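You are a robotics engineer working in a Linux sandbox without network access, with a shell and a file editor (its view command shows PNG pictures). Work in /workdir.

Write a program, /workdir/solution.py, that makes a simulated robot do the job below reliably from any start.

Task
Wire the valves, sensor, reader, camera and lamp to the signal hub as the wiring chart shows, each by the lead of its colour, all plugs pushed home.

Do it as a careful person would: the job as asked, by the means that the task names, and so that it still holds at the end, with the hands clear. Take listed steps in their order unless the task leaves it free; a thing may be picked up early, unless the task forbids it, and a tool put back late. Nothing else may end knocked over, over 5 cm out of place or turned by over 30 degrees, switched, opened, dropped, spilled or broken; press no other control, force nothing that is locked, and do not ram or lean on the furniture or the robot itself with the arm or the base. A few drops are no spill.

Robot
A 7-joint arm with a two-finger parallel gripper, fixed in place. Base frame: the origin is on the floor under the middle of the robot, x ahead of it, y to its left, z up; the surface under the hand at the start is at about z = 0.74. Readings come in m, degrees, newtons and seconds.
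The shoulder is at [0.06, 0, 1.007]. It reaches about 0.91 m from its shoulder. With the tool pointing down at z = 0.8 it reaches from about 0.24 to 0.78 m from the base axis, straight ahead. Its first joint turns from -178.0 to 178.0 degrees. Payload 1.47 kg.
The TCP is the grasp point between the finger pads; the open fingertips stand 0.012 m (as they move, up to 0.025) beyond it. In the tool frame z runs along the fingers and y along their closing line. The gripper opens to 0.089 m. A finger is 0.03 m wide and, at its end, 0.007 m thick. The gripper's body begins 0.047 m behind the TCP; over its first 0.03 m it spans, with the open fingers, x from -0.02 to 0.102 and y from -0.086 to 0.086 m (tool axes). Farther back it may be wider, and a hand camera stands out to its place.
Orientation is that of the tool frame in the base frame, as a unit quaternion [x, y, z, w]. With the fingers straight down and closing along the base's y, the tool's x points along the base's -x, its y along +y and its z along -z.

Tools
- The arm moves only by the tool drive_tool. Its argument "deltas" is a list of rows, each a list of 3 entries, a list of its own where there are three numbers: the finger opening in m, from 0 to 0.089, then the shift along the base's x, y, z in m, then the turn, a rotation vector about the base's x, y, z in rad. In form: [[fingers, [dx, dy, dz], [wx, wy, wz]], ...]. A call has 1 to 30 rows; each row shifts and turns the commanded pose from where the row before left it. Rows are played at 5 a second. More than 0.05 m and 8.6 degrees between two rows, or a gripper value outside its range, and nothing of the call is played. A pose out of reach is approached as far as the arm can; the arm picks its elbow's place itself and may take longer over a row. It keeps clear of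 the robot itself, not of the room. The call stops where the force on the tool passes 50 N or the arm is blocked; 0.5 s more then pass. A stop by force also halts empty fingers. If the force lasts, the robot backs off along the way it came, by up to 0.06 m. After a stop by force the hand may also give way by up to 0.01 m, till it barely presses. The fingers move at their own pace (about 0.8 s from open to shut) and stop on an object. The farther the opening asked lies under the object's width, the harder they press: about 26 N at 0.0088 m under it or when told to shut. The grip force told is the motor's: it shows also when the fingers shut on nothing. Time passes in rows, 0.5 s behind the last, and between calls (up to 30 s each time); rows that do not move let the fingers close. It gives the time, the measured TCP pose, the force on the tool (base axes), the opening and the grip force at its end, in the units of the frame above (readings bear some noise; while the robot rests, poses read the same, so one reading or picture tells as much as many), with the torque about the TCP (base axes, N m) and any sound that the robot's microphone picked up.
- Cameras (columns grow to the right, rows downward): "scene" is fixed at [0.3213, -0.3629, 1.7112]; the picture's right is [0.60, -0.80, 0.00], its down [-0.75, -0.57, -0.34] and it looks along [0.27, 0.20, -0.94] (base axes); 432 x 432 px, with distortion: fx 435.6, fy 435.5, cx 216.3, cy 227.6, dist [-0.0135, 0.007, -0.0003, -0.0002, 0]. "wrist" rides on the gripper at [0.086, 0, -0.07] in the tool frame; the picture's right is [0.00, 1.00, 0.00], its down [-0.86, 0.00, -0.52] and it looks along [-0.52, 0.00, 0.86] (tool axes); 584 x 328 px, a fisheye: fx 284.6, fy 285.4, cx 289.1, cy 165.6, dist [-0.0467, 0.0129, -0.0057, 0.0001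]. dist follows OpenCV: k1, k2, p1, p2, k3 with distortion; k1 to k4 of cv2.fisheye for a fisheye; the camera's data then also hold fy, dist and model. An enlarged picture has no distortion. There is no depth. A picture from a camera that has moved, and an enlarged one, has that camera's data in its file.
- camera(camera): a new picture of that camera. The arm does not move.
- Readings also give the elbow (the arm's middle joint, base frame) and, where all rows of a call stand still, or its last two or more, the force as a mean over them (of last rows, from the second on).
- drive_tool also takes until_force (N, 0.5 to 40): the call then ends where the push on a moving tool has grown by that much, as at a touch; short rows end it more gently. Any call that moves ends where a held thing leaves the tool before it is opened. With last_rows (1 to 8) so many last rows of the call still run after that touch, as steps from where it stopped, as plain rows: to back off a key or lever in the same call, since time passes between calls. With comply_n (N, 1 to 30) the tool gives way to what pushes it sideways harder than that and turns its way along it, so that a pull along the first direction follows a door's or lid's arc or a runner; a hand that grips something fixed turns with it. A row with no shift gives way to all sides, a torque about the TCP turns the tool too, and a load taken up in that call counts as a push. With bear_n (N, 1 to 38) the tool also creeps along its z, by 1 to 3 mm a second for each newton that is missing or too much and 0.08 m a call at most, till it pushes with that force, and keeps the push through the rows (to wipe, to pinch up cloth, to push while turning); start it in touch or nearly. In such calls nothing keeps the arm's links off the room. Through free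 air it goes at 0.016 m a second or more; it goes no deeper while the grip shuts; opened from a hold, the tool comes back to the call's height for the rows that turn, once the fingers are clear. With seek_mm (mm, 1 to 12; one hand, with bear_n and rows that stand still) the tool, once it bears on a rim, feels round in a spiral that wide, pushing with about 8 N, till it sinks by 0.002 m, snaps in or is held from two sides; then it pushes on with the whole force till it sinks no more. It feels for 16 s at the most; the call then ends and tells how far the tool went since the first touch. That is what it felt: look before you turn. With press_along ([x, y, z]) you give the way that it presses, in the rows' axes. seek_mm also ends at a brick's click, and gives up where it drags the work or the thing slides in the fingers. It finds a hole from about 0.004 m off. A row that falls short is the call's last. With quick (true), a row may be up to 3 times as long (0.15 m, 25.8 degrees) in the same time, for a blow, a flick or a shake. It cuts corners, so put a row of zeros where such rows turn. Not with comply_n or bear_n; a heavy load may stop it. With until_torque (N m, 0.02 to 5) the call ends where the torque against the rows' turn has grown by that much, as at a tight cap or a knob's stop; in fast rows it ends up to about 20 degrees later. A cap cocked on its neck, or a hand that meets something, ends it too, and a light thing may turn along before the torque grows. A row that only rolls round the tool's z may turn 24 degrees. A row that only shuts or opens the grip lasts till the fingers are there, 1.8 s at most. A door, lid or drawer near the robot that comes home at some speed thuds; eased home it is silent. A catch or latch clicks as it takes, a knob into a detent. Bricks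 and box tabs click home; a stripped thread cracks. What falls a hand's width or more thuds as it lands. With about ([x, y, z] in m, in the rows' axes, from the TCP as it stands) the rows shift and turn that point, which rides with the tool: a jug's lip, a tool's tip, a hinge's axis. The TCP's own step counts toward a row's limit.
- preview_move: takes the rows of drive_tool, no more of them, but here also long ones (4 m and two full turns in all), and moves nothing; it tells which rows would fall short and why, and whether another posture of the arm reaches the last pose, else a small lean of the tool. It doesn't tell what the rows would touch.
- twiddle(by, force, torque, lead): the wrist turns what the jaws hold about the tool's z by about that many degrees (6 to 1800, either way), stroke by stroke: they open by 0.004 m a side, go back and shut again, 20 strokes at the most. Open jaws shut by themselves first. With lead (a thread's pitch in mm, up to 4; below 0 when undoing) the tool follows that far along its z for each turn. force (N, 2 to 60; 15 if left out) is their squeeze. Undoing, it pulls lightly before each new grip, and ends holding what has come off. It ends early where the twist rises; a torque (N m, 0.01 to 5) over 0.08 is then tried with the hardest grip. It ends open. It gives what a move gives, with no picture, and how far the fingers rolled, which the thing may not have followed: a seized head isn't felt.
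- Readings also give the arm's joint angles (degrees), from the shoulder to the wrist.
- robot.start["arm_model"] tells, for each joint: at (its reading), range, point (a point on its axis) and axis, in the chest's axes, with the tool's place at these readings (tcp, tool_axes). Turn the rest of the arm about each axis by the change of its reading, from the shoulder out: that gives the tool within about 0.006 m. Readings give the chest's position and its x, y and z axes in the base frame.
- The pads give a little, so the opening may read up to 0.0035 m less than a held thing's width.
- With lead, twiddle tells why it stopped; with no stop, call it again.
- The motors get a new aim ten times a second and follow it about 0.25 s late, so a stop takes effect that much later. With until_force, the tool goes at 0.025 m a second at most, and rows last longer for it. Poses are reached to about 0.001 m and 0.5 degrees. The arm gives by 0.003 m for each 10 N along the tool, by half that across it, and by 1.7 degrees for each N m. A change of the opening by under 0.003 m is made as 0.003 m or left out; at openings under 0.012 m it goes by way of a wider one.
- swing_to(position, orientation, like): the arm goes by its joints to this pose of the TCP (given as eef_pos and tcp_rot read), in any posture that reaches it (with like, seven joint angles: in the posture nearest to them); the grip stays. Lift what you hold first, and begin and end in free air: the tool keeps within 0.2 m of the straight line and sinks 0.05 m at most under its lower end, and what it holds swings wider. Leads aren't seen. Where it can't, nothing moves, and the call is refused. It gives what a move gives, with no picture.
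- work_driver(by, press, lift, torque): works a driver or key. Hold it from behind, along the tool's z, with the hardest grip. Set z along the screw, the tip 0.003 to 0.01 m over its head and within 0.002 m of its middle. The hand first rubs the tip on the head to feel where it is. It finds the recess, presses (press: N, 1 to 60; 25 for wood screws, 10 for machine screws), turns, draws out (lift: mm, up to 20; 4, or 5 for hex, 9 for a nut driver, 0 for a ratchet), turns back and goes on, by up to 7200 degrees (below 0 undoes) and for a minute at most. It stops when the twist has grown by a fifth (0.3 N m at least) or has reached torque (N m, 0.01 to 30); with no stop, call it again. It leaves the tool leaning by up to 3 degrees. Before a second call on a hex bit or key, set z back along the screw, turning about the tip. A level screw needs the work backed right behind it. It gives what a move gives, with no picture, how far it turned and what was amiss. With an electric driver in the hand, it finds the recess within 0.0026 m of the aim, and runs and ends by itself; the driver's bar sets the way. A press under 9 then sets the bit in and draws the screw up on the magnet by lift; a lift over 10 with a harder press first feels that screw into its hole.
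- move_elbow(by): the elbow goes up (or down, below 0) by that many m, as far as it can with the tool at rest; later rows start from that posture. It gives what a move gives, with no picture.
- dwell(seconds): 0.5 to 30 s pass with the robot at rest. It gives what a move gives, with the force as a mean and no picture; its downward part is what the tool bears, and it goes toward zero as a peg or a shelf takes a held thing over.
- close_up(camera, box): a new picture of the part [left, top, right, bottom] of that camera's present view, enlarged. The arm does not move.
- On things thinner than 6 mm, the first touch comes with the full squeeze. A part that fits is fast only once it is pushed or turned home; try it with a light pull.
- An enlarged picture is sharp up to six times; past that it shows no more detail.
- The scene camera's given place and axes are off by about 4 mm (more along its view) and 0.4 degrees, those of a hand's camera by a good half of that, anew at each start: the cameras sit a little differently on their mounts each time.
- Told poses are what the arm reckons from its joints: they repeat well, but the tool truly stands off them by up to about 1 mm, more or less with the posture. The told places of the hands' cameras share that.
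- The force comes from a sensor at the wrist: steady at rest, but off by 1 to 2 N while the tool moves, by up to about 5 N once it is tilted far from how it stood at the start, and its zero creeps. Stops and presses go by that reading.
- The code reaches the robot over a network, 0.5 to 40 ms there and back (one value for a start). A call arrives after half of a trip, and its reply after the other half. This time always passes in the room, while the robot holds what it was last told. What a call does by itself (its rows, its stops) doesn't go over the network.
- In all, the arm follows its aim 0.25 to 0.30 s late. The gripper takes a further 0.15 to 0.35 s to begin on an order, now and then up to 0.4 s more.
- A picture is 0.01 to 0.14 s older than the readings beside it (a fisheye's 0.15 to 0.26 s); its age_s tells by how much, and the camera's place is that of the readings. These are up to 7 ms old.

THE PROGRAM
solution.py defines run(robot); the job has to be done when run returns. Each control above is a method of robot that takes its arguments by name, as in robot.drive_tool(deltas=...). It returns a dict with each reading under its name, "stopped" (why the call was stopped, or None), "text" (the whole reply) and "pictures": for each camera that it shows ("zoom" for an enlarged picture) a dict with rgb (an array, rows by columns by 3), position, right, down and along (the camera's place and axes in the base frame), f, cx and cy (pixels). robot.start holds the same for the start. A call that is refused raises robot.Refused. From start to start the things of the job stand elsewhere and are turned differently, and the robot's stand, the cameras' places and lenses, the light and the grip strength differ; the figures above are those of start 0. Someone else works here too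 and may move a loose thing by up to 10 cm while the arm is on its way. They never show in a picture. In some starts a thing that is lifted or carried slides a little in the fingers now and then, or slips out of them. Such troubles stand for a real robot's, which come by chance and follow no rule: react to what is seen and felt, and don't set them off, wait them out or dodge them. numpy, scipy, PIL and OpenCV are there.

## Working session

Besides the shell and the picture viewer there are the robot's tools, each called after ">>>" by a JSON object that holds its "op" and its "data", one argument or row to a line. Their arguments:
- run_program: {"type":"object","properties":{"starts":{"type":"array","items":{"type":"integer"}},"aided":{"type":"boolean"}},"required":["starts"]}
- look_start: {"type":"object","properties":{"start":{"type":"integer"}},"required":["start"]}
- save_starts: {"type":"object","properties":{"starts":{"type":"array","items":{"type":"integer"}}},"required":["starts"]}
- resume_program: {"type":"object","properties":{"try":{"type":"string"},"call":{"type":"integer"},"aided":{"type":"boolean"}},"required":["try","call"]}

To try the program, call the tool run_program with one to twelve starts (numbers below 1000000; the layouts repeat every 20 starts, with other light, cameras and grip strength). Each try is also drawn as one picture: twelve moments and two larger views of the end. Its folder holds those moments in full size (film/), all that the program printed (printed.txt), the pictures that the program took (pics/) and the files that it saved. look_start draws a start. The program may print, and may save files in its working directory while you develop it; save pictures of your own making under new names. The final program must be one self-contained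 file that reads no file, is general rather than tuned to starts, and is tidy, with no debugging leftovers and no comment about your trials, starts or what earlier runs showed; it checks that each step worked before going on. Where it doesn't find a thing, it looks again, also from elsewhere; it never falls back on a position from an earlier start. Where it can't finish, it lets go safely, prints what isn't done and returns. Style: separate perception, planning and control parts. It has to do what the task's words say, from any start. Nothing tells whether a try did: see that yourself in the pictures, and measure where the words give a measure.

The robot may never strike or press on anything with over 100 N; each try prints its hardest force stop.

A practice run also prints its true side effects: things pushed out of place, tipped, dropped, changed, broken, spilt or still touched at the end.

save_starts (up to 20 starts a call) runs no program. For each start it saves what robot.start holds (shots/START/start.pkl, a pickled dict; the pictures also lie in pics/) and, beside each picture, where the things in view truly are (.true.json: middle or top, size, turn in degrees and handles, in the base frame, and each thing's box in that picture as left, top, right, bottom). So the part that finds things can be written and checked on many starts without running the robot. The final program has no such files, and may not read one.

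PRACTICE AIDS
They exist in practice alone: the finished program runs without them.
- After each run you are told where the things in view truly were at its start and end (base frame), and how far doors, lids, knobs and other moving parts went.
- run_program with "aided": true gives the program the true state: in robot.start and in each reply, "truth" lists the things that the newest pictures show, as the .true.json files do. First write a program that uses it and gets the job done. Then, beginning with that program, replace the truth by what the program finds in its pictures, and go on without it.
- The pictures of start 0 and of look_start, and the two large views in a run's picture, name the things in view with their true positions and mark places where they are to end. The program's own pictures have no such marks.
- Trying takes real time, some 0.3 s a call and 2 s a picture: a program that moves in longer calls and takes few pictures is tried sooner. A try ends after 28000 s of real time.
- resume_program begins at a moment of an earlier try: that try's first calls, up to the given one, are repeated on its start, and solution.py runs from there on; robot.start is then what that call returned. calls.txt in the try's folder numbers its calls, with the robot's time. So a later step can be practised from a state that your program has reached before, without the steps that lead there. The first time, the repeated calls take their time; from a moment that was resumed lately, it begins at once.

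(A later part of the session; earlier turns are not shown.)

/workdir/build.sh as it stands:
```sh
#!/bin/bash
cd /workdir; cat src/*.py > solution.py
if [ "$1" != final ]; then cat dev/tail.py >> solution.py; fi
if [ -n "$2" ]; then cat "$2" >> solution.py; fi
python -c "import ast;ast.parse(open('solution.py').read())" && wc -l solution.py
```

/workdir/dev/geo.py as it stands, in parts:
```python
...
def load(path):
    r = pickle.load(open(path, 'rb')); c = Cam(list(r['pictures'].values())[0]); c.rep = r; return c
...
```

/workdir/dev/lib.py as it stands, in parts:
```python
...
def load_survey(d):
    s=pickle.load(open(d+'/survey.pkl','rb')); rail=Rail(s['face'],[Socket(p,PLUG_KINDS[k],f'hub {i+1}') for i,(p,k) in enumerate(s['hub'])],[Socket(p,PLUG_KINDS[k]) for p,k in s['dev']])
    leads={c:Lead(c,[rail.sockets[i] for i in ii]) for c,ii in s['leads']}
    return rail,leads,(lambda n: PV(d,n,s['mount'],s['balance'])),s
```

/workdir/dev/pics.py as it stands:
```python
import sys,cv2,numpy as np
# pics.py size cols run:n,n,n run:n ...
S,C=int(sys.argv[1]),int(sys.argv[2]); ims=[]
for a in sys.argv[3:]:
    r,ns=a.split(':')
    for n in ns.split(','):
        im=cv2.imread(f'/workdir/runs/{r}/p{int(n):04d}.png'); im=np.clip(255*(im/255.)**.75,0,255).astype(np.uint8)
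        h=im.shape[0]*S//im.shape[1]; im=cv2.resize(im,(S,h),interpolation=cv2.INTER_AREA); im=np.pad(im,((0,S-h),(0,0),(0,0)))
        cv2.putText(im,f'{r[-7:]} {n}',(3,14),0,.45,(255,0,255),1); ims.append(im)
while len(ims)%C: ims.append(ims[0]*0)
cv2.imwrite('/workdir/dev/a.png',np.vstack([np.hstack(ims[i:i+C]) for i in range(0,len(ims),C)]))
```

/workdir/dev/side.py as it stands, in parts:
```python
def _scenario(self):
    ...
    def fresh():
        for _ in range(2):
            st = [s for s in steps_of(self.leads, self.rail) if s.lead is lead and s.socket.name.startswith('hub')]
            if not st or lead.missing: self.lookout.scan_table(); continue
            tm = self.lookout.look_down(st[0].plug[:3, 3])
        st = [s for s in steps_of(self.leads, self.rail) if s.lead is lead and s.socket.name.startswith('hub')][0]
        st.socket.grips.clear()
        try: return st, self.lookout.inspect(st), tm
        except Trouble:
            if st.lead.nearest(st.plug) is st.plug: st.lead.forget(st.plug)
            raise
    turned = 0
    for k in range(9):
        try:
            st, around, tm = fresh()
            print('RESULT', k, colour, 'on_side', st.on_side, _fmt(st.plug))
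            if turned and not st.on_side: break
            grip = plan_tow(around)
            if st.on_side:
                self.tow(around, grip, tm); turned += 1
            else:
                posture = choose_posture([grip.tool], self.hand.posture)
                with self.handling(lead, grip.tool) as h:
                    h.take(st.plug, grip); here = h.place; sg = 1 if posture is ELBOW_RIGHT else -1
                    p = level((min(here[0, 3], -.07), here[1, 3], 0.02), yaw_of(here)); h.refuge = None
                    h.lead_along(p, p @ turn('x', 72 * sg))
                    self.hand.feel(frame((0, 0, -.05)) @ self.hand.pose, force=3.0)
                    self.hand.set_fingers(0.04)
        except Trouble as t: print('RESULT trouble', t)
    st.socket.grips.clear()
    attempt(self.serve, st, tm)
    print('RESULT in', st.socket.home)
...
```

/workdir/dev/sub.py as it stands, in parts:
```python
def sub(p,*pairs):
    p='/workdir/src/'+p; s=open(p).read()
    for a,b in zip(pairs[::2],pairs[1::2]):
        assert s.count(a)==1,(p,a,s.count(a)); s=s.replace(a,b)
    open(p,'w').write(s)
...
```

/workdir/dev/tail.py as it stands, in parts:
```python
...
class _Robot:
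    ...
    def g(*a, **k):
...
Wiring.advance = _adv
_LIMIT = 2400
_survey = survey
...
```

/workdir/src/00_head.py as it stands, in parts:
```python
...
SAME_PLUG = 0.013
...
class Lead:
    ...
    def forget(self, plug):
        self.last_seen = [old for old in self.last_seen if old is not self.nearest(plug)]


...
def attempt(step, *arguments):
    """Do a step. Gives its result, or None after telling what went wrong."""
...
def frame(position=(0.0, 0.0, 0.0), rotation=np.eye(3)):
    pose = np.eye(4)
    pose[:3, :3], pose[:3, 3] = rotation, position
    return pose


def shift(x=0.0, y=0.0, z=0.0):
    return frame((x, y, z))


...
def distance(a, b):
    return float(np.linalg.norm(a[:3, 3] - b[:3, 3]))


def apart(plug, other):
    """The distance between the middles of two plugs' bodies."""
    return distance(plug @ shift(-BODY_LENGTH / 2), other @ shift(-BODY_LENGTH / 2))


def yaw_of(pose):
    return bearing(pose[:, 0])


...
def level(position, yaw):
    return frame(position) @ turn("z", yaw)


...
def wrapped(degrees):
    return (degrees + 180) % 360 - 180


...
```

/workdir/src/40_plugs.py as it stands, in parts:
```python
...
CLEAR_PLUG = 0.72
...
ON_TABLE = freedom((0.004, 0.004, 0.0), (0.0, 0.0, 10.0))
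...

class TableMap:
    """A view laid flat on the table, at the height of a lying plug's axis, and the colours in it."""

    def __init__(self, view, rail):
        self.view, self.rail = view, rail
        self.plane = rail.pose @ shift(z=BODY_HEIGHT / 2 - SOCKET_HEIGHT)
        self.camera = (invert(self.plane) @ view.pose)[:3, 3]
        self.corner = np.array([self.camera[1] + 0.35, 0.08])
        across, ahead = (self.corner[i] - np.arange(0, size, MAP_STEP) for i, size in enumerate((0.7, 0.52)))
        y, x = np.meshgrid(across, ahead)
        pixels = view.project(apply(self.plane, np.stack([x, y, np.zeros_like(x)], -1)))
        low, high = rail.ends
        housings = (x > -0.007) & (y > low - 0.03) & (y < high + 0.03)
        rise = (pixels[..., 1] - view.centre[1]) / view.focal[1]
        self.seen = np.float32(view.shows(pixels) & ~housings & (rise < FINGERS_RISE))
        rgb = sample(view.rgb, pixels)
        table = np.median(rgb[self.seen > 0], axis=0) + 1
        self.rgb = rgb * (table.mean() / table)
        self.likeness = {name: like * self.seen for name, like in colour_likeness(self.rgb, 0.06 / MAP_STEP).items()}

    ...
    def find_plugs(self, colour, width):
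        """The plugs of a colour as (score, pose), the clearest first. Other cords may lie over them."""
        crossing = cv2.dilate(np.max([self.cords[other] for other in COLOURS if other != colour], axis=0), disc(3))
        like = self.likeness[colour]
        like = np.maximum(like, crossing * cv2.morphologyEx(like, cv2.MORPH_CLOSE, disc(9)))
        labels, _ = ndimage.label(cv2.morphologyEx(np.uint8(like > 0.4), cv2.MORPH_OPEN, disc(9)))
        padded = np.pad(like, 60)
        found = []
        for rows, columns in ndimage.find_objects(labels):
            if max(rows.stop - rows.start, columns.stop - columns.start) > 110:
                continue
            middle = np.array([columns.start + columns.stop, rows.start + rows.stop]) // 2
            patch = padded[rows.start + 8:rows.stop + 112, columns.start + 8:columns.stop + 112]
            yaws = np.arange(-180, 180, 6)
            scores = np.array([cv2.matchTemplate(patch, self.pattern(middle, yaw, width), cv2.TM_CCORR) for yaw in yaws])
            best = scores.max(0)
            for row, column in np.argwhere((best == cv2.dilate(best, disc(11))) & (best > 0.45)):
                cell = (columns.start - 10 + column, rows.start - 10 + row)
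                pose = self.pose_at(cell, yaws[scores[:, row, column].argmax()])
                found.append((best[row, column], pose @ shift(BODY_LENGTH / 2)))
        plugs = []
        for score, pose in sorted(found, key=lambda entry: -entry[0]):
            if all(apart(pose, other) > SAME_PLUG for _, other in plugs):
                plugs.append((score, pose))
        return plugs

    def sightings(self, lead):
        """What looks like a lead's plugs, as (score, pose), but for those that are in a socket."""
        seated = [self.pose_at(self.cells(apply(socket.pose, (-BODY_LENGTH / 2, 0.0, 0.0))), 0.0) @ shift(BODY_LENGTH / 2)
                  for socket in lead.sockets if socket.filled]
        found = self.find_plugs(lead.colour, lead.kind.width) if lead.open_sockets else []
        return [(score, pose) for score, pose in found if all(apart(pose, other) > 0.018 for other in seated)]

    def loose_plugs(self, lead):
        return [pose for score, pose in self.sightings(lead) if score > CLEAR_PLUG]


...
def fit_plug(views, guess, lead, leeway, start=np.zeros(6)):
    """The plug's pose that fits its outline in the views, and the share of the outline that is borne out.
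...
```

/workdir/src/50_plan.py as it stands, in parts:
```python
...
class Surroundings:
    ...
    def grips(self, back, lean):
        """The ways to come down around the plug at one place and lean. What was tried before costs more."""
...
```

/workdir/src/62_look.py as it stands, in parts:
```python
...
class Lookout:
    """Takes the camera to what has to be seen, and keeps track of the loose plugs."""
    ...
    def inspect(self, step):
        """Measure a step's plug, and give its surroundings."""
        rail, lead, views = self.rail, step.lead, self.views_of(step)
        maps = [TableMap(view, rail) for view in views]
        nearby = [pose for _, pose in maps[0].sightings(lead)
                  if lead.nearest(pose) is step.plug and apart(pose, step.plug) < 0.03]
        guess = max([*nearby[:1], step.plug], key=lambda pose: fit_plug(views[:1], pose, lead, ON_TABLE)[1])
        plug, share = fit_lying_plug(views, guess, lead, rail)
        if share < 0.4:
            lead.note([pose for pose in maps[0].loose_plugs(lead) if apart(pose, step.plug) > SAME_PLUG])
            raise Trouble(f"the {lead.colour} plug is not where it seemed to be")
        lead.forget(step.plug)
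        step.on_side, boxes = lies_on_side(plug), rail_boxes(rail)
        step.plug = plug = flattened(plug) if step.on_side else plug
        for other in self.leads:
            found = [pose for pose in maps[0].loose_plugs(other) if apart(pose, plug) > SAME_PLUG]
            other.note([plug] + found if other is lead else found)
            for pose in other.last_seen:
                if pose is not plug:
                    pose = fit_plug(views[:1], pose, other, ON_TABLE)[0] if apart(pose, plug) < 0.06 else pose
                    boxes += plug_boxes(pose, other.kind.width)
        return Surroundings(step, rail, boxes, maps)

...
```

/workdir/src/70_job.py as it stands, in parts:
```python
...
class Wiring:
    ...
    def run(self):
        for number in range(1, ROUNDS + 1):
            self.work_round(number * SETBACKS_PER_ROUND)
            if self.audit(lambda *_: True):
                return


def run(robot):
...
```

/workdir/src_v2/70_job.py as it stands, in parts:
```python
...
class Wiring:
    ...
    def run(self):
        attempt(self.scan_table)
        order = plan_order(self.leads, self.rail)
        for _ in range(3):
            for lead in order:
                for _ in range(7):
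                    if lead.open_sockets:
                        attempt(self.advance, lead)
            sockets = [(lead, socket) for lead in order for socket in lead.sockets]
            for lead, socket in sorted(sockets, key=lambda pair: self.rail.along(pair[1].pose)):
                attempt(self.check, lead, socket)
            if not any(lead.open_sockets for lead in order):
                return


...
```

```bash
cd /workdir/dev; python - <<'EOF'
s=open('side.py').read()
s=s.replace("""                posture = choose_posture""","""                grip = min(around.grips(0.039, 0), key=lambda g: g.cost, default=grip)
                posture = choose_posture""").replace("72 * sg","(70 + 5 * (k % 3)) * sg * (-1 if k % 4 == 3 else 1)").replace("range(9)","range(7)").replace("min(here[0, 3], -.07), here[1, 3]","-.1, here[1, 3] + 0.02 * sg")
s=s.replace("    st.socket.grips.clear()\n    attempt(self.serve","    st, around, tm = fresh()\n    attempt(self.serve")
s=s.replace("if turned and not st.on_side: break","if turned and not st.on_side and k > 3: break")
open('side.py','w').write(s)
EOF
cd ..; ./build.sh dev dev/side.py; sed -i "s/(' ' \* 3000 + '\\\\n')/(' ' * 1500 + '\\\\n')/" dev/tail.py; tail -1 dev/tail.py
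```

```text
2018 solution.py
    print((' ' * 1500 + '\n') + 'END', round(_time.time() - _T0), 's real')
```

>>> {"op": "run_program", "data": {
  "starts": [4,7,11],
  "aided": true
}}

```text
start 4: the program ran to its end; ended at 406 s after 196 calls; force stops 0; side effects: none; picture: runs/016_start4/film.png
truly, at the start (base frame, m): red lead middle [0.527, -0.026, 0.744]; red plug middle [0.634, 0.025, 0.747], turned -74.0 degrees; red plug middle [0.643, -0.018, 0.747], turned -76.0 degrees; blue lead middle [0.475, 0.089, 0.743]; blue plug middle [0.584, 0.136, 0.747], turned -79.0 degrees; blue plug middle [0.594, 0.085, 0.747], turned -79.0 degrees; yellow lead middle [0.521, -0.087, 0.744]; yellow plug middle [0.637, -0.069, 0.747], turned -93.0 degrees; yellow plug middle [0.64, -0.117, 0.747], turned -92.0 degrees; black lead middle [0.513, -0.22, 0.743]; black plug middle [0.615, -0.159, 0.747], turned -72.0 degrees; black plug middle [0.631, -0.208, 0.747], turned -72.0 degrees; green lead middle [0.513, -0.414, 0.743]; green plug middle [0.624, -0.372, 0.747], turned -82.0 degrees; green plug middle [0.631, -0.424, 0.747], turned -82.0 degrees; purple lead middle [0.505, -0.322, 0.743]
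truly, at the end (base frame, m): red lead middle [0.527, -0.024, 0.744]; red plug middle [0.634, 0.025, 0.747], turned -74.0 degrees; red plug middle [0.643, -0.018, 0.747], turned -76.0 degrees; blue lead middle [0.475, 0.089, 0.743]; blue plug middle [0.584, 0.136, 0.747], turned -79.0 degrees; blue plug middle [0.594, 0.085, 0.747], turned -79.0 degrees; yellow lead middle [0.517, -0.075, 0.744]; yellow plug middle [0.636, -0.067, 0.747], turned -92.0 degrees; yellow plug middle [0.632, -0.083, 0.747], turned -86.0 degrees; black lead middle [0.495, -0.261, 0.743]; black plug middle [0.6, -0.239, 0.748], turned -87.0 degrees; black plug middle [0.603, -0.213, 0.747], turned -59.0 degrees; green lead middle [0.513, -0.414, 0.743]; green plug middle [0.624, -0.372, 0.747], turned -82.0 degrees; green plug middle [0.631, -0.424, 0.747], turned -82.0 degrees; purple lead middle [0.505, -0.322, 0.743]
                                                                                                                                                                                                                                                                                                                                                                                                                                                                                                                                                                                                                                                                                                                                                                                                                                                                                                                                                                                                                                                                                                                                                                                                                                                                                                                                                                                                                                                                                                                                             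                                                                                                                                                                                                                                                                                                                                                                                                                                                                                                                                                                                                                                                                                                                                                                                                                                                                                                                                                                                                                                       
END 913 s real

start 7: the program ran to its end; ended at 415 s after 185 calls; force stops 0; side effects: none; picture: runs/016_start7/film.png
truly, at the start (base frame, m): red lead middle [0.48, 0.033, 0.744]; red plug middle [0.598, 0.018, 0.747], turned -107.0 degrees; red plug middle [0.579, -0.029, 0.747], turned -110.0 degrees; blue lead middle [0.5, 0.084, 0.744]; blue plug middle [0.596, 0.14, 0.747], turned -77.0 degrees; blue plug middle [0.626, 0.093, 0.747], turned -78.0 degrees; yellow lead middle [0.543, -0.129, 0.743]; yellow plug middle [0.656, -0.087, 0.747], turned -82.0 degrees; yellow plug middle [0.664, -0.139, 0.747], turned -82.0 degrees; black lead middle [0.525, -0.208, 0.743]; black plug middle [0.639, -0.177, 0.747], turned -87.0 degrees; black plug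 middle [0.641, -0.229, 0.747], turned -87.0 degrees; green lead middle [0.543, -0.367, 0.744]; green plug middle [0.657, -0.394, 0.747], turned -112.0 degrees; green plug middle [0.638, -0.44, 0.747], turned -117.0 degrees; purple lead middle [0.538, -0.305, 0.744]
truly, at the end (base frame, m): red lead middle [0.48, 0.033, 0.744]; red plug middle [0.598, 0.018, 0.747], turned -107.0 degrees; red plug middle [0.579, -0.029, 0.747], turned -110.0 degrees; blue lead middle [0.5, 0.084, 0.744]; blue plug middle [0.596, 0.14, 0.747], turned -77.0 degrees; blue plug middle [0.626, 0.093, 0.747], turned -78.0 degrees; yellow lead middle [0.54, -0.088, 0.743]; yellow plug middle [0.656, -0.085, 0.747], turned -96.0 degrees; yellow plug middle [0.658, -0.116, 0.747], turned -95.0 degrees; black lead middle [0.492, -0.308, 0.748]; black plug middle [0.603, -0.321, 0.748], turned -96.0 degrees; black plug middle [0.609, -0.301, 0.747], turned -87.0 degrees; green lead middle [0.543, -0.367, 0.744]; green plug middle [0.657, -0.394, 0.747], turned -113.0 degrees; green plug middle [0.638, -0.44, 0.747], turned -117.0 degrees; purple lead middle [0.538, -0.305, 0.744]
                                                                                                                                                                                                                                                                                                                                                                                                                                                                                                                                                                                                                                                                                                                                                                                                                                                                                                                                                                                                                                                                                                                                                                                                                                                                   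                                                                                                                                                                                                                                                                                                                                                                                                                                                                                                                                                                                                                                                                                                                                                                                                                                                                                                                                                                                                                                                                                                                                                                                                                                                                                                                 
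END 943 s real

start 11: the program ran to its end; ended at 501 s after 203 calls; force stops 0; side effects: none; picture: runs/016_start11/film.png
truly, at the start (base frame, m): red lead middle [0.544, 0.142, 0.745]; red plug middle [0.656, 0.174, 0.747], turned -85.0 degrees; red plug middle [0.661, 0.123, 0.747], turned -86.0 degrees; blue lead middle [0.493, 0.208, 0.744]; blue plug middle [0.575, 0.298, 0.747], turned -54.0 degrees; blue plug middle [0.596, 0.257, 0.747], turned -52.0 degrees; yellow lead middle [0.5, 0.052, 0.743]; yellow plug middle [0.616, 0.085, 0.747], turned -87.0 degrees; yellow plug middle [0.619, 0.033, 0.747], turned -87.0 degrees; black lead middle [0.485, -0.047, 0.743]; black plug middle [0.598, -0.011, 0.747], turned -85.0 degrees; black plug middle [0.602, -0.063, 0.747], turned -85.0 degrees; green lead middle [0.498, -0.264, 0.743]; green plug middle [0.613, -0.235, 0.747], turned -89.0 degrees; green plug middle [0.614, -0.287, 0.747], turned -89.0 degrees; purple lead middle [0.538, -0.177, 0.743]
truly, at the end (base frame, m): red lead middle [0.544, 0.142, 0.745]; red plug middle [0.656, 0.174, 0.747], turned -85.0 degrees; red plug middle [0.661, 0.123, 0.747], turned -86.0 degrees; blue lead middle [0.493, 0.208, 0.744]; blue plug middle [0.575, 0.298, 0.747], turned -54.0 degrees; blue plug middle [0.596, 0.257, 0.747], turned -52.0 degrees; yellow lead middle [0.499, 0.097, 0.743]; yellow plug middle [0.615, 0.103, 0.747], turned -95.0 degrees; yellow plug middle [0.617, 0.086, 0.747], turned -89.0 degrees; black lead middle [0.484, -0.062, 0.746]; black plug middle [0.593, -0.055, 0.763], turned -100.0 degrees; black plug middle [0.602, -0.063, 0.747], turned -84.0 degrees; green lead middle [0.498, -0.264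, 0.743]; green plug middle [0.613, -0.235, 0.747], turned -89.0 degrees; green plug middle [0.614, -0.287, 0.747], turned -89.0 degrees; purple lead middle [0.538, -0.177, 0.743]
                                                                                                                                                                                                                                                                                                                                                                                                                                                                                                                                                                                                                                                                                                                                                                                                                                                                                                                                                                                                                                                                                                                                                                                                                                                                                                                                                                                                                                                                                                                                                                                                                                                                                                                                                                                                                                                                                                                                                                                                                                                                                                                                                                                                                                                                                                            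                                                                                                                                                                                                                                                                       
END 1057 s real
```

```bash
cd /workdir/dev; for s in 4 7 11; do echo == $s; grep -E "RESULT|Setback|push_home =|^> tow" ../runs/016_start$s/printed.txt | cut -c1-110; done; python - <<'EOF'
import re,subprocess
a=[]
for s in (4,7,11):
    ns=re.findall(r'fit_lying_plug\[\[pic(\d+)',open(f'/workdir/runs/016_start{s}/printed.txt').read())
    a.append(f'016_start{s}:'+','.join(ns[1:7]))
subprocess.run(['python','pics.py','260','6',*a])
EOF
```

```text
== 4
RESULT 0 black on_side False (630.5,-155.2,747.3 y18.1 p0.0 r0.0)
RESULT trouble the black plug is not where it seemed to be
RESULT 2 black on_side False (621.6,-192.9,747.3 y8.8 p0.0 r0.0)
RESULT 3 black on_side False (620.1,-211.7,747.3 y29.4 p0.0 r0.0)
RESULT trouble a finger came down on something beside the black plug
RESULT trouble the black plug is not where it seemed to be
RESULT 5 black on_side False (616.7,-205.7,747.3 y30.8 p0.0 r0.0)
RESULT trouble a finger came down on something beside the black plug
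RESULT 6 black on_side False (616.8,-205.4,747.3 y30.8 p0.0 r0.0)
RESULT trouble a finger came down on something beside the black plug
Setback: a finger came down on something beside the black plug.
RESULT in False
== 7
RESULT 0 black on_side False (655.4,-175.9,747.3 y2.7 p0.0 r0.0)
RESULT trouble the black plug is not where it seemed to be
RESULT 2 black on_side False (616.3,-217.4,747.3 y-0.3 p0.0 r0.0)
RESULT trouble the black plug is not where it seemed to be
RESULT 4 black on_side False (619.2,-240.6,747.3 y18.2 p0.0 r0.0)
RESULT 5 black on_side False (610.1,-258.6,747.3 y20.4 p0.0 r0.0)
RESULT trouble the black plug is not where it seemed to be
Setback: a finger came down on something beside the black plug.
RESULT in False
== 11
RESULT 0 black on_side False (612.6,-7.9,747.3 y5.0 p0.0 r0.0)
RESULT 1 black on_side False (613.3,-28.4,747.3 y1.1 p0.0 r0.0)
RESULT trouble the black plug is not where it seemed to be
RESULT trouble the black plug is not where it seemed to be
RESULT trouble the black plug is not where it seemed to be
```

View /workdir/dev/a.png

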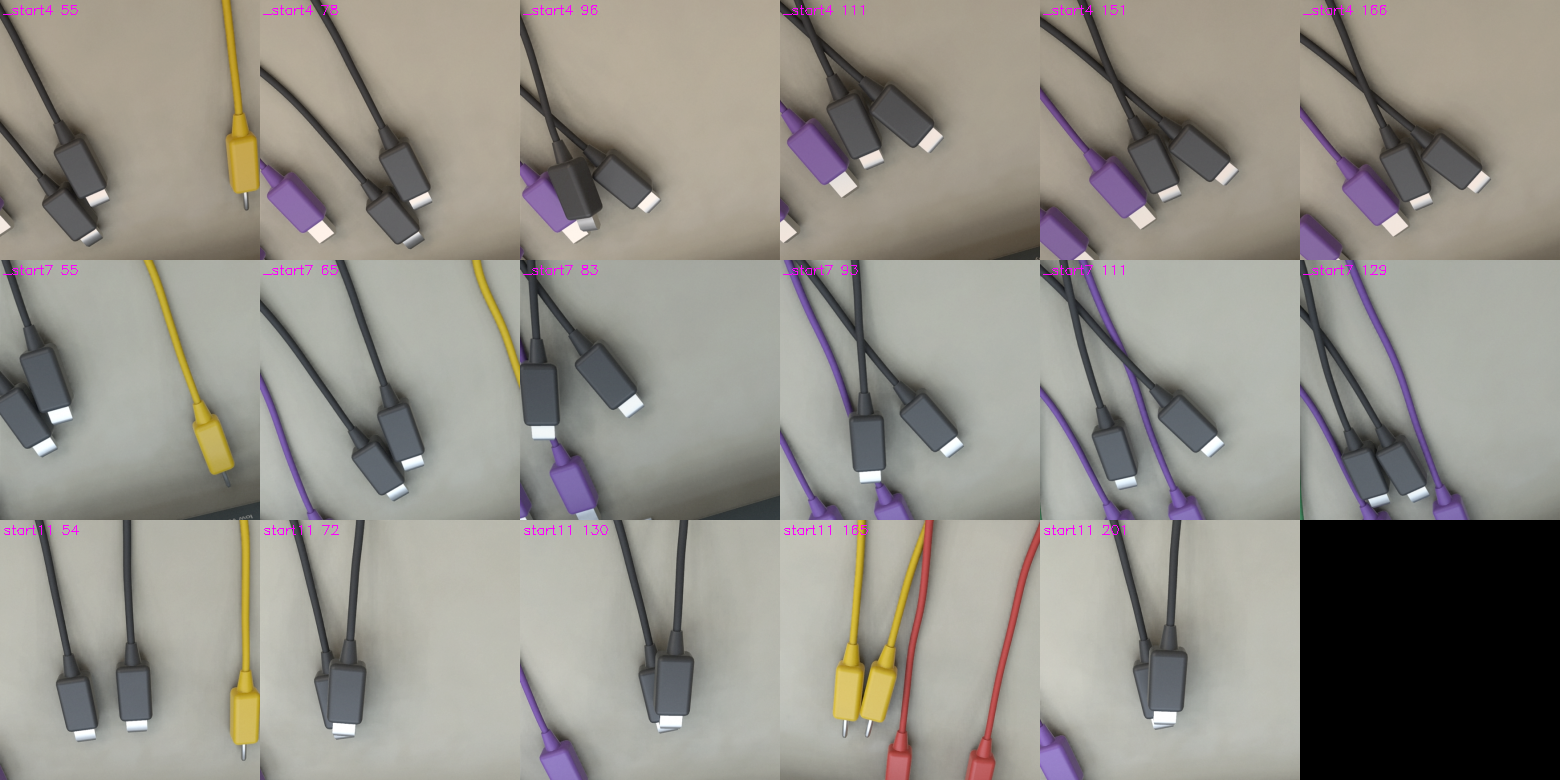

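```bash
cd /workdir/dev; cat > t27.py <<'EOF'
from lib import *
import re
def pose_of(s):
    v=[float(x) for x in re.findall(r'-?\d+\.\d+',s)]
    return frame(np.array(v[:3])/1e3,Rotation.from_euler('ZYX',v[3:6],degrees=True).as_matrix())
def truth(d,n,c):
    out=[]
    for t in pickle.load(open(f'{d}/t{n:04d}.pkl','rb')):
        if t['name']==c+' plug': out.append(level(t['centre'],t['yaw']+90)@shift(0.017))
    return out
def sh(p): return f'({p[0,3]*1e3:.0f},{p[1,3]*1e3:.0f},{p[2,3]*1e3:.0f} y{yaw_of(p):.0f})'
if __name__=='__main__':
  for d in sorted(glob.glob(f'/workdir/runs/016_start*')):
    rail,leads,V,s=load_survey(d)
    for l in open(d+'/printed.txt'):
        m=re.match(r'  fit_lying_plug\[\[pic(\d+), pic(\d+), pic(\d+)\], (\(.*?\)), (\w+), Rail\] = \[(\(.*?\)), ([\d.]+)',l)
        if m:
            n=int(m.group(1)); c=m.group(5)
            f=TableMap(V(n),rail).find_plugs(c,.019)
            print(d[-2:],n,'T',*map(sh,truth(d,n,c)),'guess',sh(pose_of(m.group(4))),'fit',sh(pose_of(m.group(6))),m.group(7)[1:4],'| found',*[sh(p)+f'{sc:.2f}'[1:] for sc,p in f[:4]])
EOF
python t27.py
```

```text
11 36 T (615,-10,747 y5) (619,-62,747 y5) guess (613,-6,747 y6) fit (613,-8,747 y5) .94 | found (613,-6,747 y6).97 (617,-58,747 y6).93
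11 54 T (615,-31,747 y1) (619,-62,747 y5) guess (613,-28,747 y0) fit (613,-28,747 y1) .95 | found (613,-28,747 y0).95 (618,-57,747 y6).88
11 72 T (610,-58,763 y-10) (619,-61,747 y6) guess (613,-28,747 y1) fit (608,-36,767 y-4) .15 | found (618,-58,747 y6).67 (572,-58,747 y-168).56
11 130 T (610,-58,763 y-10) (619,-61,747 y6) guess (571,-58,747 y-168) fit (568,-58,761 y-171) .23 | found (617,-60,747 y6).62 (571,-58,747 y-168).55
11 165 T (610,-58,763 y-10) (619,-61,747 y6) guess (622,116,747 y-6) fit (611,119,781 y5) .14 | found
11 201 T (610,-58,763 y-10) (619,-61,747 y6) guess (618,-58,747 y-12) fit (608,-56,764 y-9) .64 | found (617,-59,747 y6).63 (571,-58,747 y-168).55
t4 37 T (631,-154,747 y18) (647,-203,747 y18) guess (630,-155,747 y18) fit (630,-155,747 y18) .96 | found (630,-155,747 y18).94 (645,-204,747 y18).89
t4 55 T (623,-191,747 y9) (647,-203,747 y20) guess (630,-155,747 y18) fit (616,-156,787 y22) .09 | found (621,-190,747 y12).73 (646,-205,747 y18).66
t4 78 T (623,-191,747 y9) (647,-203,747 y20) guess (621,-190,747 y12) fit (622,-193,747 y9) .77 | found (621,-190,747 y12).74 (646,-204,747 y18).72
t4 96 T (616,-242,759 y4) (621,-210,747 y30) guess (621,-210,747 y30) fit (620,-212,747 y29) .73 | found (621,-210,747 y30).66 (619,-247,747 y-0).58 (630,-240,747 y24).56
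t4 111 T (616,-237,748 y4) (618,-204,747 y31) guess (647,-206,747 y18) fit (636,-202,770 y22) .07 | found (618,-204,747 y30).60 (593,-229,747 y18).48 (616,-245,747 y-6).46
t4 151 T (616,-237,748 y4) (618,-204,747 y31) guess (618,-204,747 y30) fit (617,-206,747 y31) .89 | found (618,-204,747 y30).65 (593,-229,747 y18).47 (626,-248,747 y-6).46
t4 166 T (616,-237,748 y4) (618,-204,747 y31) guess (617,-206,747 y31) fit (617,-205,747 y31) .89 | found (617,-204,747 y30).65 (591,-229,747 y18).47 (616,-241,747 y-0).46
t4 181 T (616,-237,748 y3) (618,-204,747 y31) guess (618,-203,747 y30) fit (617,-205,747 y31) .93 | found (618,-203,747 y30).66 (516,-252,747 y-162).53 (625,-242,747 y-0).47 (590,-229,747 y18).47
t4 187 T (616,-237,748 y3) (618,-204,747 y31) guess (618,-203,747 y30) fit (617,-206,747 y31) .91 | found (618,-203,747 y30).66 (591,-229,747 y18).47 (616,-241,747 y-0).47
t7 37 T (656,-176,747 y3) (658,-228,747 y3) guess (653,-174,747 y6) fit (655,-176,747 y3) .96 | found (653,-173,747 y6).89 (656,-225,747 y6).82
t7 55 T (617,-217,747 y0) (633,-233,747 y13) guess (655,-176,747 y3) fit (637,-174,788 y4) .02 | found (616,-217,747 y0).71 (633,-234,747 y6).62
t7 65 T (617,-217,747 y0) (633,-233,747 y13) guess (616,-217,747 y0) fit (616,-217,747 y-0) .76 | found (616,-217,747 y0).72 (633,-234,747 y12).69
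t7 83 T (616,-287,754 y-22) (620,-241,747 y18) guess (656,-226,747 y6) fit (642,-224,786 y11) .07 | found (620,-240,747 y18).93 (615,-290,747 y-24).76 (636,-287,747 y0).49
t7 93 T (616,-287,754 y-22) (620,-241,747 y18) guess (619,-240,747 y18) fit (619,-241,747 y18) .96 | found (619,-240,747 y18).88 (616,-289,747 y-24).69 (579,-261,747 y-144).49 (517,-260,747 y-180).45
t7 111 T (611,-312,748 y-11) (611,-258,748 y20) guess (611,-259,747 y18) fit (610,-259,747 y20) .97 | found (612,-258,747 y18).92 (611,-309,747 y-6).85 (503,-286,747 y-174).56 (548,-276,747 y24).48
t7 129 T (620,-323,748 y-6) (625,-300,747 y3) guess (610,-259,747 y20) fit (604,-262,778 y10) .12 | found (618,-323,747 y-6).51 (613,-282,747 y96).48
t7 170 T (620,-323,748 y-6) (625,-300,747 y3) guess (618,-323,747 y-6) fit (619,-323,747 y-6) .72 | found (618,-323,747 y-6).54 (612,-281,747 y96).48
t7 176 T (620,-323,748 y-6) (625,-300,747 y3) guess (620,-324,747 y-6) fit (619,-323,747 y-6) .60 | found (620,-324,747 y-6).57 (613,-282,747 y96).50
```

```bash
cd /workdir/dev; cat > t28.py <<'EOF'
from t27 import *
import multiprocessing as mp
def job(d):
    rail,leads,V,s=load_survey(d); res=[]; txt=open(d+'/printed.txt').read()
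    wide=[int(n) for n in re.findall(r'#(\d+) camera',txt)][4:]; close=[int(n) for n in re.findall(r'fit_lying_plug\[\[pic(\d+)',txt)]
    for kind,ns in (('W',wide[::3]),('C',close)):
        for n in ns:
            try: T={c:truth(d,n,c) for c in leads if c!='purple'}
            except: continue
            v=V(n); tm=TableMap(v,rail)
            for c in T:
                seated=[t for t in T[c] if t[2,3]>.775]
                for k in leads[c].sockets: k.filled=any(distance(t,k.pose)<.01 for t in seated)
                for sc,p in tm.sightings(leads[c]):
                    if sc<CLEAR_PLUG:
                        q,share=fit_plug([v],p,leads[c],ON_TABLE)
                        e=min([np.hypot(*(q[:2,3]-t[:2,3]))+abs(wrapped(yaw_of(q)-yaw_of(t)))*.0003 for t in T[c] if t[2,3]<.775],default=1)
                        res.append((kind,c,sc,share,e,d[-11:],n))
    return res
if __name__=='__main__':
    ds=sorted(glob.glob('/workdir/runs/01[56]_start*'))+[f'/workdir/runs/013_start{i}' for i in (0,2,18,19,8)]
    R=sum(mp.Pool(2).map(job,ds,1),[]); pickle.dump(R,open('t28.pkl','wb'))
    for kind in 'WC':
        for name,f in (('true',lambda e:e<.006),('near',lambda e:.006<=e<.02),('false',lambda e:e>=.02)):
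            print(kind,name,np.histogram([r[3] for r in R if r[0]==kind and f(r[4])],np.arange(0,1.01,.1))[0])
    print([(r[0],r[1],round(float(r[2]),2),round(r[3],2),r[5],r[6]) for r in R if r[4]>.02 and r[3]>.45][:15])
EOF
OMP_NUM_THREADS=1 timeout 570 python t28.py
```

```text
W true [ 0  0  2 14 30 40 17  1  0  0]
W near [3 6 5 7 3 1 0 0 0 0]
W false [ 37 110  36   3   2   2   0   0   0   0]
C true [ 0  0  3 10  5  7 14 14 15  2]
C near [0 9 4 1 1 0 0 0 0 0]
C false [16 31 17  0  0  0  0  0  0  0]
[('W', 'green', 0.51, 0.5, '016_start11', 99), ('W', 'red', 0.6, 0.51, '013_start18', 305)]
```

```bash
cd /workdir/dev; python - <<'EOF'
from sub import *
sub('40_plugs.py','''        plugs = []
        for score, pose in sorted(found, key=lambda entry: -entry[0]):
            if all(apart(pose, other) > SAME_PLUG for _, other in plugs):
                plugs.append((score, pose))
        return plugs
''','''        return distinct(found)

    def confirmed(self, lead, score, pose):
        """A sighting; a faint one counts as clear if a plug's outline fits it."""
        if score < CLEAR_PLUG:
            fitted, share = fit_plug([self.view], pose, lead, ON_TABLE)
            if share > 0.45:
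                return CLEAR_PLUG, fitted
        return score, pose
''','''        return [(score, pose) for score, pose in found if all(apart(pose, other) > 0.018 for other in seated)]
''','''        return distinct([self.confirmed(lead, score, pose) for score, pose in found
                         if all(apart(pose, other) > 0.018 for other in seated)])
''','if score > CLEAR_PLUG]','if score >= CLEAR_PLUG]','''class TableMap:''','''def distinct(sightings):
    """The clearest of each heap of sightings, which are (score, pose); the clearest of all comes first."""
    kept = []
    for score, pose in sorted(sightings, key=lambda sighting: -sighting[0]):
        if all(apart(pose, other) > SAME_PLUG for _, other in kept):
            kept.append((score, pose))
    return kept


class TableMap:''','''        self.view, self.rail = view, rail
''','''        self.view, self.rail = view, rail
        self.sightings = functools.cache(self.sightings)
''')
sub('62_look.py','''        if share < 0.4:
''','''        if share < 0.4:
            if not nearby:
                lead.forget(step.plug)
''')
EOF
cat > inject.py <<'EOF'

_inspect = Lookout.inspect; _FAKED = [0]
def _ins(self, step):
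    a = _inspect(self, step)
    if not _FAKED[0] and not step.lead.kind.keyed and int(abs(self.rail.pose[1, 3]) * 1e4) % 3 == 0:
        _FAKED[0] = 1; step.on_side = True; print('FAKE on side')
    return a
Lookout.inspect = _ins
EOF
sed -i 's/^_LIMIT = 2400/_LIMIT = 3600/' tail.py; cd ..; ./build.sh dev dev/inject.py; cd dev; timeout 500 python t27.py | cut -c1-260 | sed -n '8,26p' | sed -e 's/guess.*| //'
```

```text
2004 solution.py
t4 55 T (623,-191,747 y9) (647,-203,747 y20) found (621,-190,747 y12).73 (646,-205,747 y18).66
t4 78 T (623,-191,747 y9) (647,-203,747 y20) found (621,-190,747 y12).74 (646,-204,747 y18).72
t4 96 T (616,-242,759 y4) (621,-210,747 y30) found (621,-210,747 y30).66 (619,-247,747 y-0).58 (630,-240,747 y24).56
t4 111 T (616,-237,748 y4) (618,-204,747 y31) found (618,-204,747 y30).60 (593,-229,747 y18).48 (616,-245,747 y-6).46
t4 151 T (616,-237,748 y4) (618,-204,747 y31) found (618,-204,747 y30).65 (593,-229,747 y18).47 (626,-248,747 y-6).46
t4 166 T (616,-237,748 y4) (618,-204,747 y31) found (617,-204,747 y30).65 (591,-229,747 y18).47 (616,-241,747 y-0).46
t4 181 T (616,-237,748 y3) (618,-204,747 y31) found (618,-203,747 y30).66 (516,-252,747 y-162).53 (625,-242,747 y-0).47 (590,-229,747 y18).47
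t4 187 T (616,-237,748 y3) (618,-204,747 y31) found (618,-203,747 y30).66 (591,-229,747 y18).47 (616,-241,747 y-0).47
t7 37 T (656,-176,747 y3) (658,-228,747 y3) found (653,-173,747 y6).89 (656,-225,747 y6).82
t7 55 T (617,-217,747 y0) (633,-233,747 y13) found (616,-217,747 y0).71 (633,-234,747 y6).62
t7 65 T (617,-217,747 y0) (633,-233,747 y13) found (616,-217,747 y0).72 (633,-234,747 y12).69
t7 83 T (616,-287,754 y-22) (620,-241,747 y18) found (620,-240,747 y18).93 (615,-290,747 y-24).76 (636,-287,747 y0).49
t7 93 T (616,-287,754 y-22) (620,-241,747 y18) found (619,-240,747 y18).88 (616,-289,747 y-24).69 (579,-261,747 y-144).49 (517,-260,747 y-180).45
t7 111 T (611,-312,748 y-11) (611,-258,748 y20) found (612,-258,747 y18).92 (611,-309,747 y-6).85 (503,-286,747 y-174).56 (548,-276,747 y24).48
t7 129 T (620,-323,748 y-6) (625,-300,747 y3) found (618,-323,747 y-6).51 (613,-282,747 y96).48
t7 170 T (620,-323,748 y-6) (625,-300,747 y3) found (618,-323,747 y-6).54 (612,-281,747 y96).48
t7 176 T (620,-323,748 y-6) (625,-300,747 y3) found (620,-324,747 y-6).57 (613,-282,747 y96).50
```

>>> {"op": "run_program", "data": {
  "starts": [24,27,30,31,32,35,36,37,38,40,42,59],
  "aided": true
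}}

```text
start 24: the simulator could not run this start; take another

start 27: the simulator could not run this start; take another

start 30: the program ran to its end; ended at 1299 s after 511 calls; force stops 0; side effects: none; picture: runs/017_start30/film.png
truly, at the start (base frame, m): red lead middle [0.52, 0.08, 0.743]; red plug middle [0.637, 0.095, 0.747], turned -95.0 degrees; red plug middle [0.632, 0.043, 0.747], turned -95.0 degrees; blue lead middle [0.497, 0.239, 0.743]; blue plug middle [0.614, 0.217, 0.747], turned -114.0 degrees; blue plug middle [0.593, 0.169, 0.747], turned -114.0 degrees; yellow lead middle [0.513, -0.027, 0.743]; yellow plug middle [0.631, 0.001, 0.747], turned -89.0 degrees; yellow plug middle [0.631, -0.051, 0.747], turned -89.0 degrees; black lead middle [0.485, -0.11, 0.743]; black plug middle [0.603, -0.103, 0.747], turned -100.0 degrees; black plug middle [0.595, -0.155, 0.747], turned -100.0 degrees; green lead middle [0.494, -0.347, 0.743]; green plug middle [0.613, -0.349, 0.747], turned -104.0 degrees; green plug middle [0.6, -0.4, 0.747], turned -104.0 degrees; purple lead middle [0.537, -0.212, 0.743]
truly, at the end (base frame, m): red lead middle [0.596, 0.082, 0.764]; red plug middle [0.693, 0.202, 0.78], turned -89.0 degrees; red plug middle [0.693, -0.034, 0.78], turned -91.0 degrees; blue lead middle [0.584, 0.083, 0.761]; blue plug middle [0.693, 0.158, 0.78], turned -90.0 degrees; blue plug middle [0.693, 0.005, 0.78], turned -90.0 degrees; yellow lead middle [0.585, 0.004, 0.76]; yellow plug middle [0.695, 0.083, 0.78], turned -90.0 degrees; yellow plug middle [0.696, -0.075, 0.78], turned -90.0 degrees; black lead middle [0.588, -0.178, 0.762]; black plug middle [0.693, -0.115, 0.78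], turned -91.0 degrees; black plug middle [0.693, -0.265, 0.78], turned -91.0 degrees; green lead middle [0.619, -0.278, 0.771]; green plug middle [0.693, -0.4, 0.78], turned -91.0 degrees; green plug middle [0.693, -0.155, 0.78], turned -90.0 degrees; purple lead middle [0.602, -0.236, 0.79]
 63  68  92 168] 
    #508 close_up 0 {'box': [237, 45, 339, 147]} 3.0s TRUE (693,158,780 y0 t90) (693,5,780 y0 t90)
  fit_seated_plug[pic508, (708.5,158.9,779.7 y0.1 p0.0 r0.0), blue] = [(709.1,158.8,779.8 y0.2 p0.7 r0.2), 0.9722] cpu0.3
  plug_at = (709.1,158.8,779.8 y0.2 p0.7 r0.2) cpu0.3
  check = True cpu0.3
> check [red, D] [3944s]
> plug_at [red, D] [3944s]
    #509 drive_tool 4 {} 3.1s t=1293.7 (705.2,202.7,920.9 y0.1 p-1.8 r-0.1) F[ 0.33  0.66 -0.58] o26.8 j[ 50  69 -83  57  69  94 173] 
    #510 close_up 0 {'box': [238, 44, 340, 146]} 2.9s TRUE (693,202,780 y1 t90) (693,-34,780 y-1 t90)
  fit_seated_plug[pic510, (708.4,202.9,779.7 y0.1 p0.0 r0.0), red] = [(709.0,202.9,779.8 y0.7 p1.0 r0.1), 0.8193] cpu0.3
  plug_at = (709.0,202.9,779.8 y0.7 p1.0 r0.1) cpu0.4
  check = True cpu0.4
  audit = True cpu3.6
All plugs are home.
    #511 drive_tool 11 {} 4.2s t=1298.8 (439.5,-0.7,1029.2 y0.0 p-20.3 r0.5) F[ 0.2  0.2 -0.3] o26.8 j[ 104   68 -131  140   59   82  133] 
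                                                                                                                                                                                                                                                                                                                                                                                                                                                                                                                                                                                                                                                                                                                                                                                                                                                                                                                                                                                                                                                                                                                                                                                                                                                                                                                                                                                                                                                                                                                                                            
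END 3954 s real

start 31: the simulator could not run this start; take another

start 32: the program ran to its end; ended at 1184 s after 427 calls; force stops 0; side effects: none; picture: runs/017_start32/film.png
truly, at the start (base frame, m): red lead middle [0.49, 0.039, 0.743]; red plug middle [0.601, 0.079, 0.747], turned -83.0 degrees; red plug middle [0.608, 0.027, 0.747], turned -83.0 degrees; blue lead middle [0.541, 0.18, 0.743]; blue plug middle [0.658, 0.194, 0.747], turned -96.0 degrees; blue plug middle [0.653, 0.142, 0.747], turned -96.0 degrees; yellow lead middle [0.543, -0.043, 0.743]; yellow plug middle [0.659, -0.009, 0.747], turned -86.0 degrees; yellow plug middle [0.662, -0.061, 0.747], turned -86.0 degrees; black lead middle [0.527, -0.135, 0.743]; black plug middle [0.641, -0.104, 0.747], turned -87.0 degrees; black plug middle [0.644, -0.156, 0.747], turned -87.0 degrees; green lead middle [0.45, -0.296, 0.744]; green plug middle [0.558, -0.26, 0.748], turned -87.0 degrees; green plug middle [0.573, -0.311, 0.747], turned -88.0 degrees; purple lead middle [0.538, -0.267, 0.743]
truly, at the end (base frame, m): red lead middle [0.596, 0.085, 0.765]; red plug middle [0.693, 0.202, 0.78], turned -90.0 degrees; red plug middle [0.693, -0.035, 0.781], turned -90.0 degrees; blue lead middle [0.584, 0.084, 0.76]; blue plug middle [0.693, 0.158, 0.78], turned -90.0 degrees; blue plug middle [0.693, 0.005, 0.78], turned -90.0 degrees; yellow lead middle [0.589, 0.005, 0.756]; yellow plug middle [0.695, 0.084, 0.78], turned -91.0 degrees; yellow plug middle [0.695, -0.075, 0.78], turned -90.0 degrees; black lead middle [0.64, -0.172, 0.761]; black plug middle [0.698, -0.088, 0.749], turned 106.0 degrees; black plug middle [0.684, -0.276, 0.748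], turned -106.0 degrees; green lead middle [0.598, -0.279, 0.763]; green plug middle [0.693, -0.155, 0.78], turned -89.0 degrees; green plug middle [0.693, -0.4, 0.78], turned -91.0 degrees; purple lead middle [0.563, -0.306, 0.751]
.8,5.0,779.2 y0.2 p2.1 r-0.1) cpu0.4
Traceback (most recent call last):
  File "solution.py", line 1994, in run
    try: _run(_Robot(robot))
         ~~~~^^^^^^^^^^^^^^^
  File "solution.py", line 1893, in run
    Wiring(hand, rail, leads).run()
    ~~~~~~~~~~~~~~~~~~~~~~~~~~~~~^^
  File "solution.py", line 1954, in g
    try: r = f(*a, **k)
             ~^^^^^^^^^
  File "solution.py", line 1881, in run
    self.work_round(number * SETBACKS_PER_ROUND)
    ~~~~~~~~~~~~~~~^^^^^^^^^^^^^^^^^^^^^^^^^^^^^
  File "solution.py", line 1954, in g
    try: r = f(*a, **k)
             ~^^^^^^^^^
  File "solution.py", line 1877, in work_round
    attempt(self.advance, patience)
    ~~~~~~~^^^^^^^^^^^^^^^^^^^^^^^^
  File "solution.py", line 179, in attempt
    return step(*arguments)
  File "solution.py", line 1974, in _adv
    if _time.time() - _T0 > _LIMIT: raise SystemError('time limit')
                                    ^^^^^^^^^^^^^^^^^^^^^^^^^^^^^^^
SystemError: time limit
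                                                                                                                                                                                                                                                                                                                                                                                                                                                                                                                                                                                                                                                                                                                                                                                                                                                                                                                                                                                                                                                                                                                                                                                                                                                                                                                                                                                                                                                                                                                                                            
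END 3736 s real

start 35: the program ran to its end; ended at 1193 s after 439 calls; force stops 0; side effects: none; picture: runs/017_start35/film.png
truly, at the start (base frame, m): red lead middle [0.549, -0.045, 0.744]; red plug middle [0.636, 0.038, 0.747], turned -61.0 degrees; red plug middle [0.66, -0.009, 0.747], turned -57.0 degrees; blue lead middle [0.484, 0.141, 0.743]; blue plug middle [0.598, 0.174, 0.747], turned -87.0 degrees; blue plug middle [0.601, 0.122, 0.747], turned -87.0 degrees; yellow lead middle [0.529, -0.072, 0.745]; yellow plug middle [0.653, -0.057, 0.748], turned -93.0 degrees; yellow plug middle [0.639, -0.113, 0.747], turned -93.0 degrees; black lead middle [0.502, -0.142, 0.743]; black plug middle [0.619, -0.156, 0.747], turned -110.0 degrees; black plug middle [0.602, -0.205, 0.747], turned -110.0 degrees; green lead middle [0.48, -0.387, 0.743]; green plug middle [0.598, -0.384, 0.747], turned -101.0 degrees; green plug middle [0.588, -0.435, 0.747], turned -101.0 degrees; purple lead middle [0.477, -0.303, 0.743]
truly, at the end (base frame, m): red lead middle [0.596, 0.032, 0.763]; red plug middle [0.693, 0.152, 0.78], turned -90.0 degrees; red plug middle [0.693, -0.085, 0.78], turned -90.0 degrees; blue lead middle [0.558, 0.016, 0.753]; blue plug middle [0.601, 0.164, 0.747], turned -32.0 degrees; blue plug middle [0.693, -0.045, 0.78], turned -90.0 degrees; yellow lead middle [0.585, -0.045, 0.76]; yellow plug middle [0.695, 0.033, 0.78], turned -90.0 degrees; yellow plug middle [0.695, -0.125, 0.78], turned -90.0 degrees; black lead middle [0.583, -0.24, 0.762]; black plug middle [0.693, -0.165, 0.78], turned -90.0 degrees; black plug middle [0.693, -0.315, 0.78], turned -91.0 degrees; green lead middle [0.608, -0.327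, 0.755]; green plug middle [0.693, -0.206, 0.78], turned -88.0 degrees; green plug middle [0.698, -0.48, 0.747], turned -143.0 degrees; purple lead middle [0.583, -0.313, 0.76]
8,152.5,779.4 y0.1 p1.0 r0.0) cpu0.2
Traceback (most recent call last):
  File "solution.py", line 1994, in run
    try: _run(_Robot(robot))
         ~~~~^^^^^^^^^^^^^^^
  File "solution.py", line 1893, in run
    Wiring(hand, rail, leads).run()
    ~~~~~~~~~~~~~~~~~~~~~~~~~~~~~^^
  File "solution.py", line 1954, in g
    try: r = f(*a, **k)
             ~^^^^^^^^^
  File "solution.py", line 1881, in run
    self.work_round(number * SETBACKS_PER_ROUND)
    ~~~~~~~~~~~~~~~^^^^^^^^^^^^^^^^^^^^^^^^^^^^^
  File "solution.py", line 1954, in g
    try: r = f(*a, **k)
             ~^^^^^^^^^
  File "solution.py", line 1877, in work_round
    attempt(self.advance, patience)
    ~~~~~~~^^^^^^^^^^^^^^^^^^^^^^^^
  File "solution.py", line 179, in attempt
    return step(*arguments)
  File "solution.py", line 1974, in _adv
    if _time.time() - _T0 > _LIMIT: raise SystemError('time limit')
                                    ^^^^^^^^^^^^^^^^^^^^^^^^^^^^^^^
SystemError: time limit
                                                                                                                                                                                                                                                                                                                                                                                                                                                                                                                                                                                                                                                                                                                                                                                                                                                                                                                                                                                                                                                                                                                                                                                                                                                                                       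                                                                                                                                                                                                                                                                     
END 3689 s real

start 36: the simulator could not run this start; take another

start 37: the simulator could not run this start; take another

start 38: the simulator could not run this start; take another

start 40: the simulator could not run this start; take another

start 42: the program ran to its end; ended at 1232 s after 464 calls; force stops 0; side effects: none; picture: runs/017_start42/film.png
truly, at the start (base frame, m): red lead middle [0.446, 0.216, 0.743]; red plug middle [0.564, 0.225, 0.747], turned -99.0 degrees; red plug middle [0.556, 0.173, 0.747], turned -99.0 degrees; blue lead middle [0.547, 0.266, 0.743]; blue plug middle [0.644, 0.311, 0.747], turned -61.0 degrees; blue plug middle [0.67, 0.266, 0.747], turned -61.0 degrees; yellow lead middle [0.537, 0.123, 0.743]; yellow plug middle [0.652, 0.161, 0.747], turned -84.0 degrees; yellow plug middle [0.657, 0.109, 0.747], turned -84.0 degrees; black lead middle [0.482, 0.027, 0.743]; black plug middle [0.6, 0.043, 0.747], turned -95.0 degrees; black plug middle [0.595, -0.009, 0.747], turned -95.0 degrees; green lead middle [0.532, -0.226, 0.743]; green plug middle [0.647, -0.197, 0.747], turned -88.0 degrees; green plug middle [0.649, -0.249, 0.747], turned -88.0 degrees; purple lead middle [0.495, -0.099, 0.743]
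truly, at the end (base frame, m): red lead middle [0.596, 0.235, 0.766]; red plug middle [0.693, 0.352, 0.78], turned -90.0 degrees; red plug middle [0.693, 0.115, 0.78], turned -90.0 degrees; blue lead middle [0.587, 0.248, 0.76]; blue plug middle [0.693, 0.308, 0.78], turned -90.0 degrees; blue plug middle [0.693, 0.155, 0.78], turned -90.0 degrees; yellow lead middle [0.585, 0.154, 0.76]; yellow plug middle [0.695, 0.233, 0.78], turned -90.0 degrees; yellow plug middle [0.695, 0.075, 0.78], turned -90.0 degrees; black lead middle [0.583, -0.041, 0.762]; black plug middle [0.693, 0.035, 0.781], turned -90.0 degrees; black plug middle [0.693, -0.114, 0.78], turned -90.0 degrees; green lead middle [0.597, -0.127, 0.765]; green plug middle [0.693, -0.005, 0.78], turned -90.0 degrees; green plug middle [0.693, -0.251, 0.78], turned -90.0 degrees; purple lead middle [0.583, -0.113, 0.759]
 
    #461 close_up 0 {'box': [237, 40, 339, 142]} 2.6s TRUE (693,308,780 y0 t90) (693,155,780 y0 t90)
  fit_seated_plug[pic461, (708.7,309.0,779.3 y0.0 p0.0 r0.0), blue] = [(709.2,309.9,779.4 y0.4 p-0.0 r0.1), 0.9801] cpu0.2
  plug_at = (709.2,309.9,779.4 y0.4 p-0.0 r0.1) cpu0.2
  check = True cpu0.2
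> check [red, D] [3754s]
> plug_at [red, D] [3754s]
    #462 drive_tool 4 {} 2.5s t=1227.0 (676.1,352.6,921.2 y0.4 p-14.4 r-0.3) F[ 0.18 -0.56 -0.64] o22.8 j[  -4   76   93   63  -91   92 -121] 
    #463 close_up 0 {'box': [237, 40, 339, 142]} 2.6s TRUE (693,352,780 y0 t90) (693,115,780 y0 t90)
  fit_seated_plug[pic463, (708.7,352.8,779.3 y0.0 p0.0 r0.0), red] = [(709.3,354.1,779.5 y0.5 p-0.5 r-0.1), 0.8742] cpu0.2
  plug_at = (709.3,354.1,779.5 y0.5 p-0.5 r-0.1) cpu0.3
  check = True cpu0.3
  audit = True cpu3.6
All plugs are home.
    #464 drive_tool 13 {} 4.1s t=1232.4 (440.0,-1.2,1030.7 y-0.0 p-20.1 r0.2) F[ 0.1 -1.3 -0.7] o22.8 j[ -83   90  134  137  -73  108 -124] 
                                                                                                                                                                                                                                                                                                                                                                                                                                                                                                                                                                                                                                                                                                                                                                                                                                                                                                                                                                                                                                                                                                                                                                                                                                                                                                                                                                                                                                                                                                                                                            
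END 3763 s real

start 59: the simulator could not run this start; take another
```

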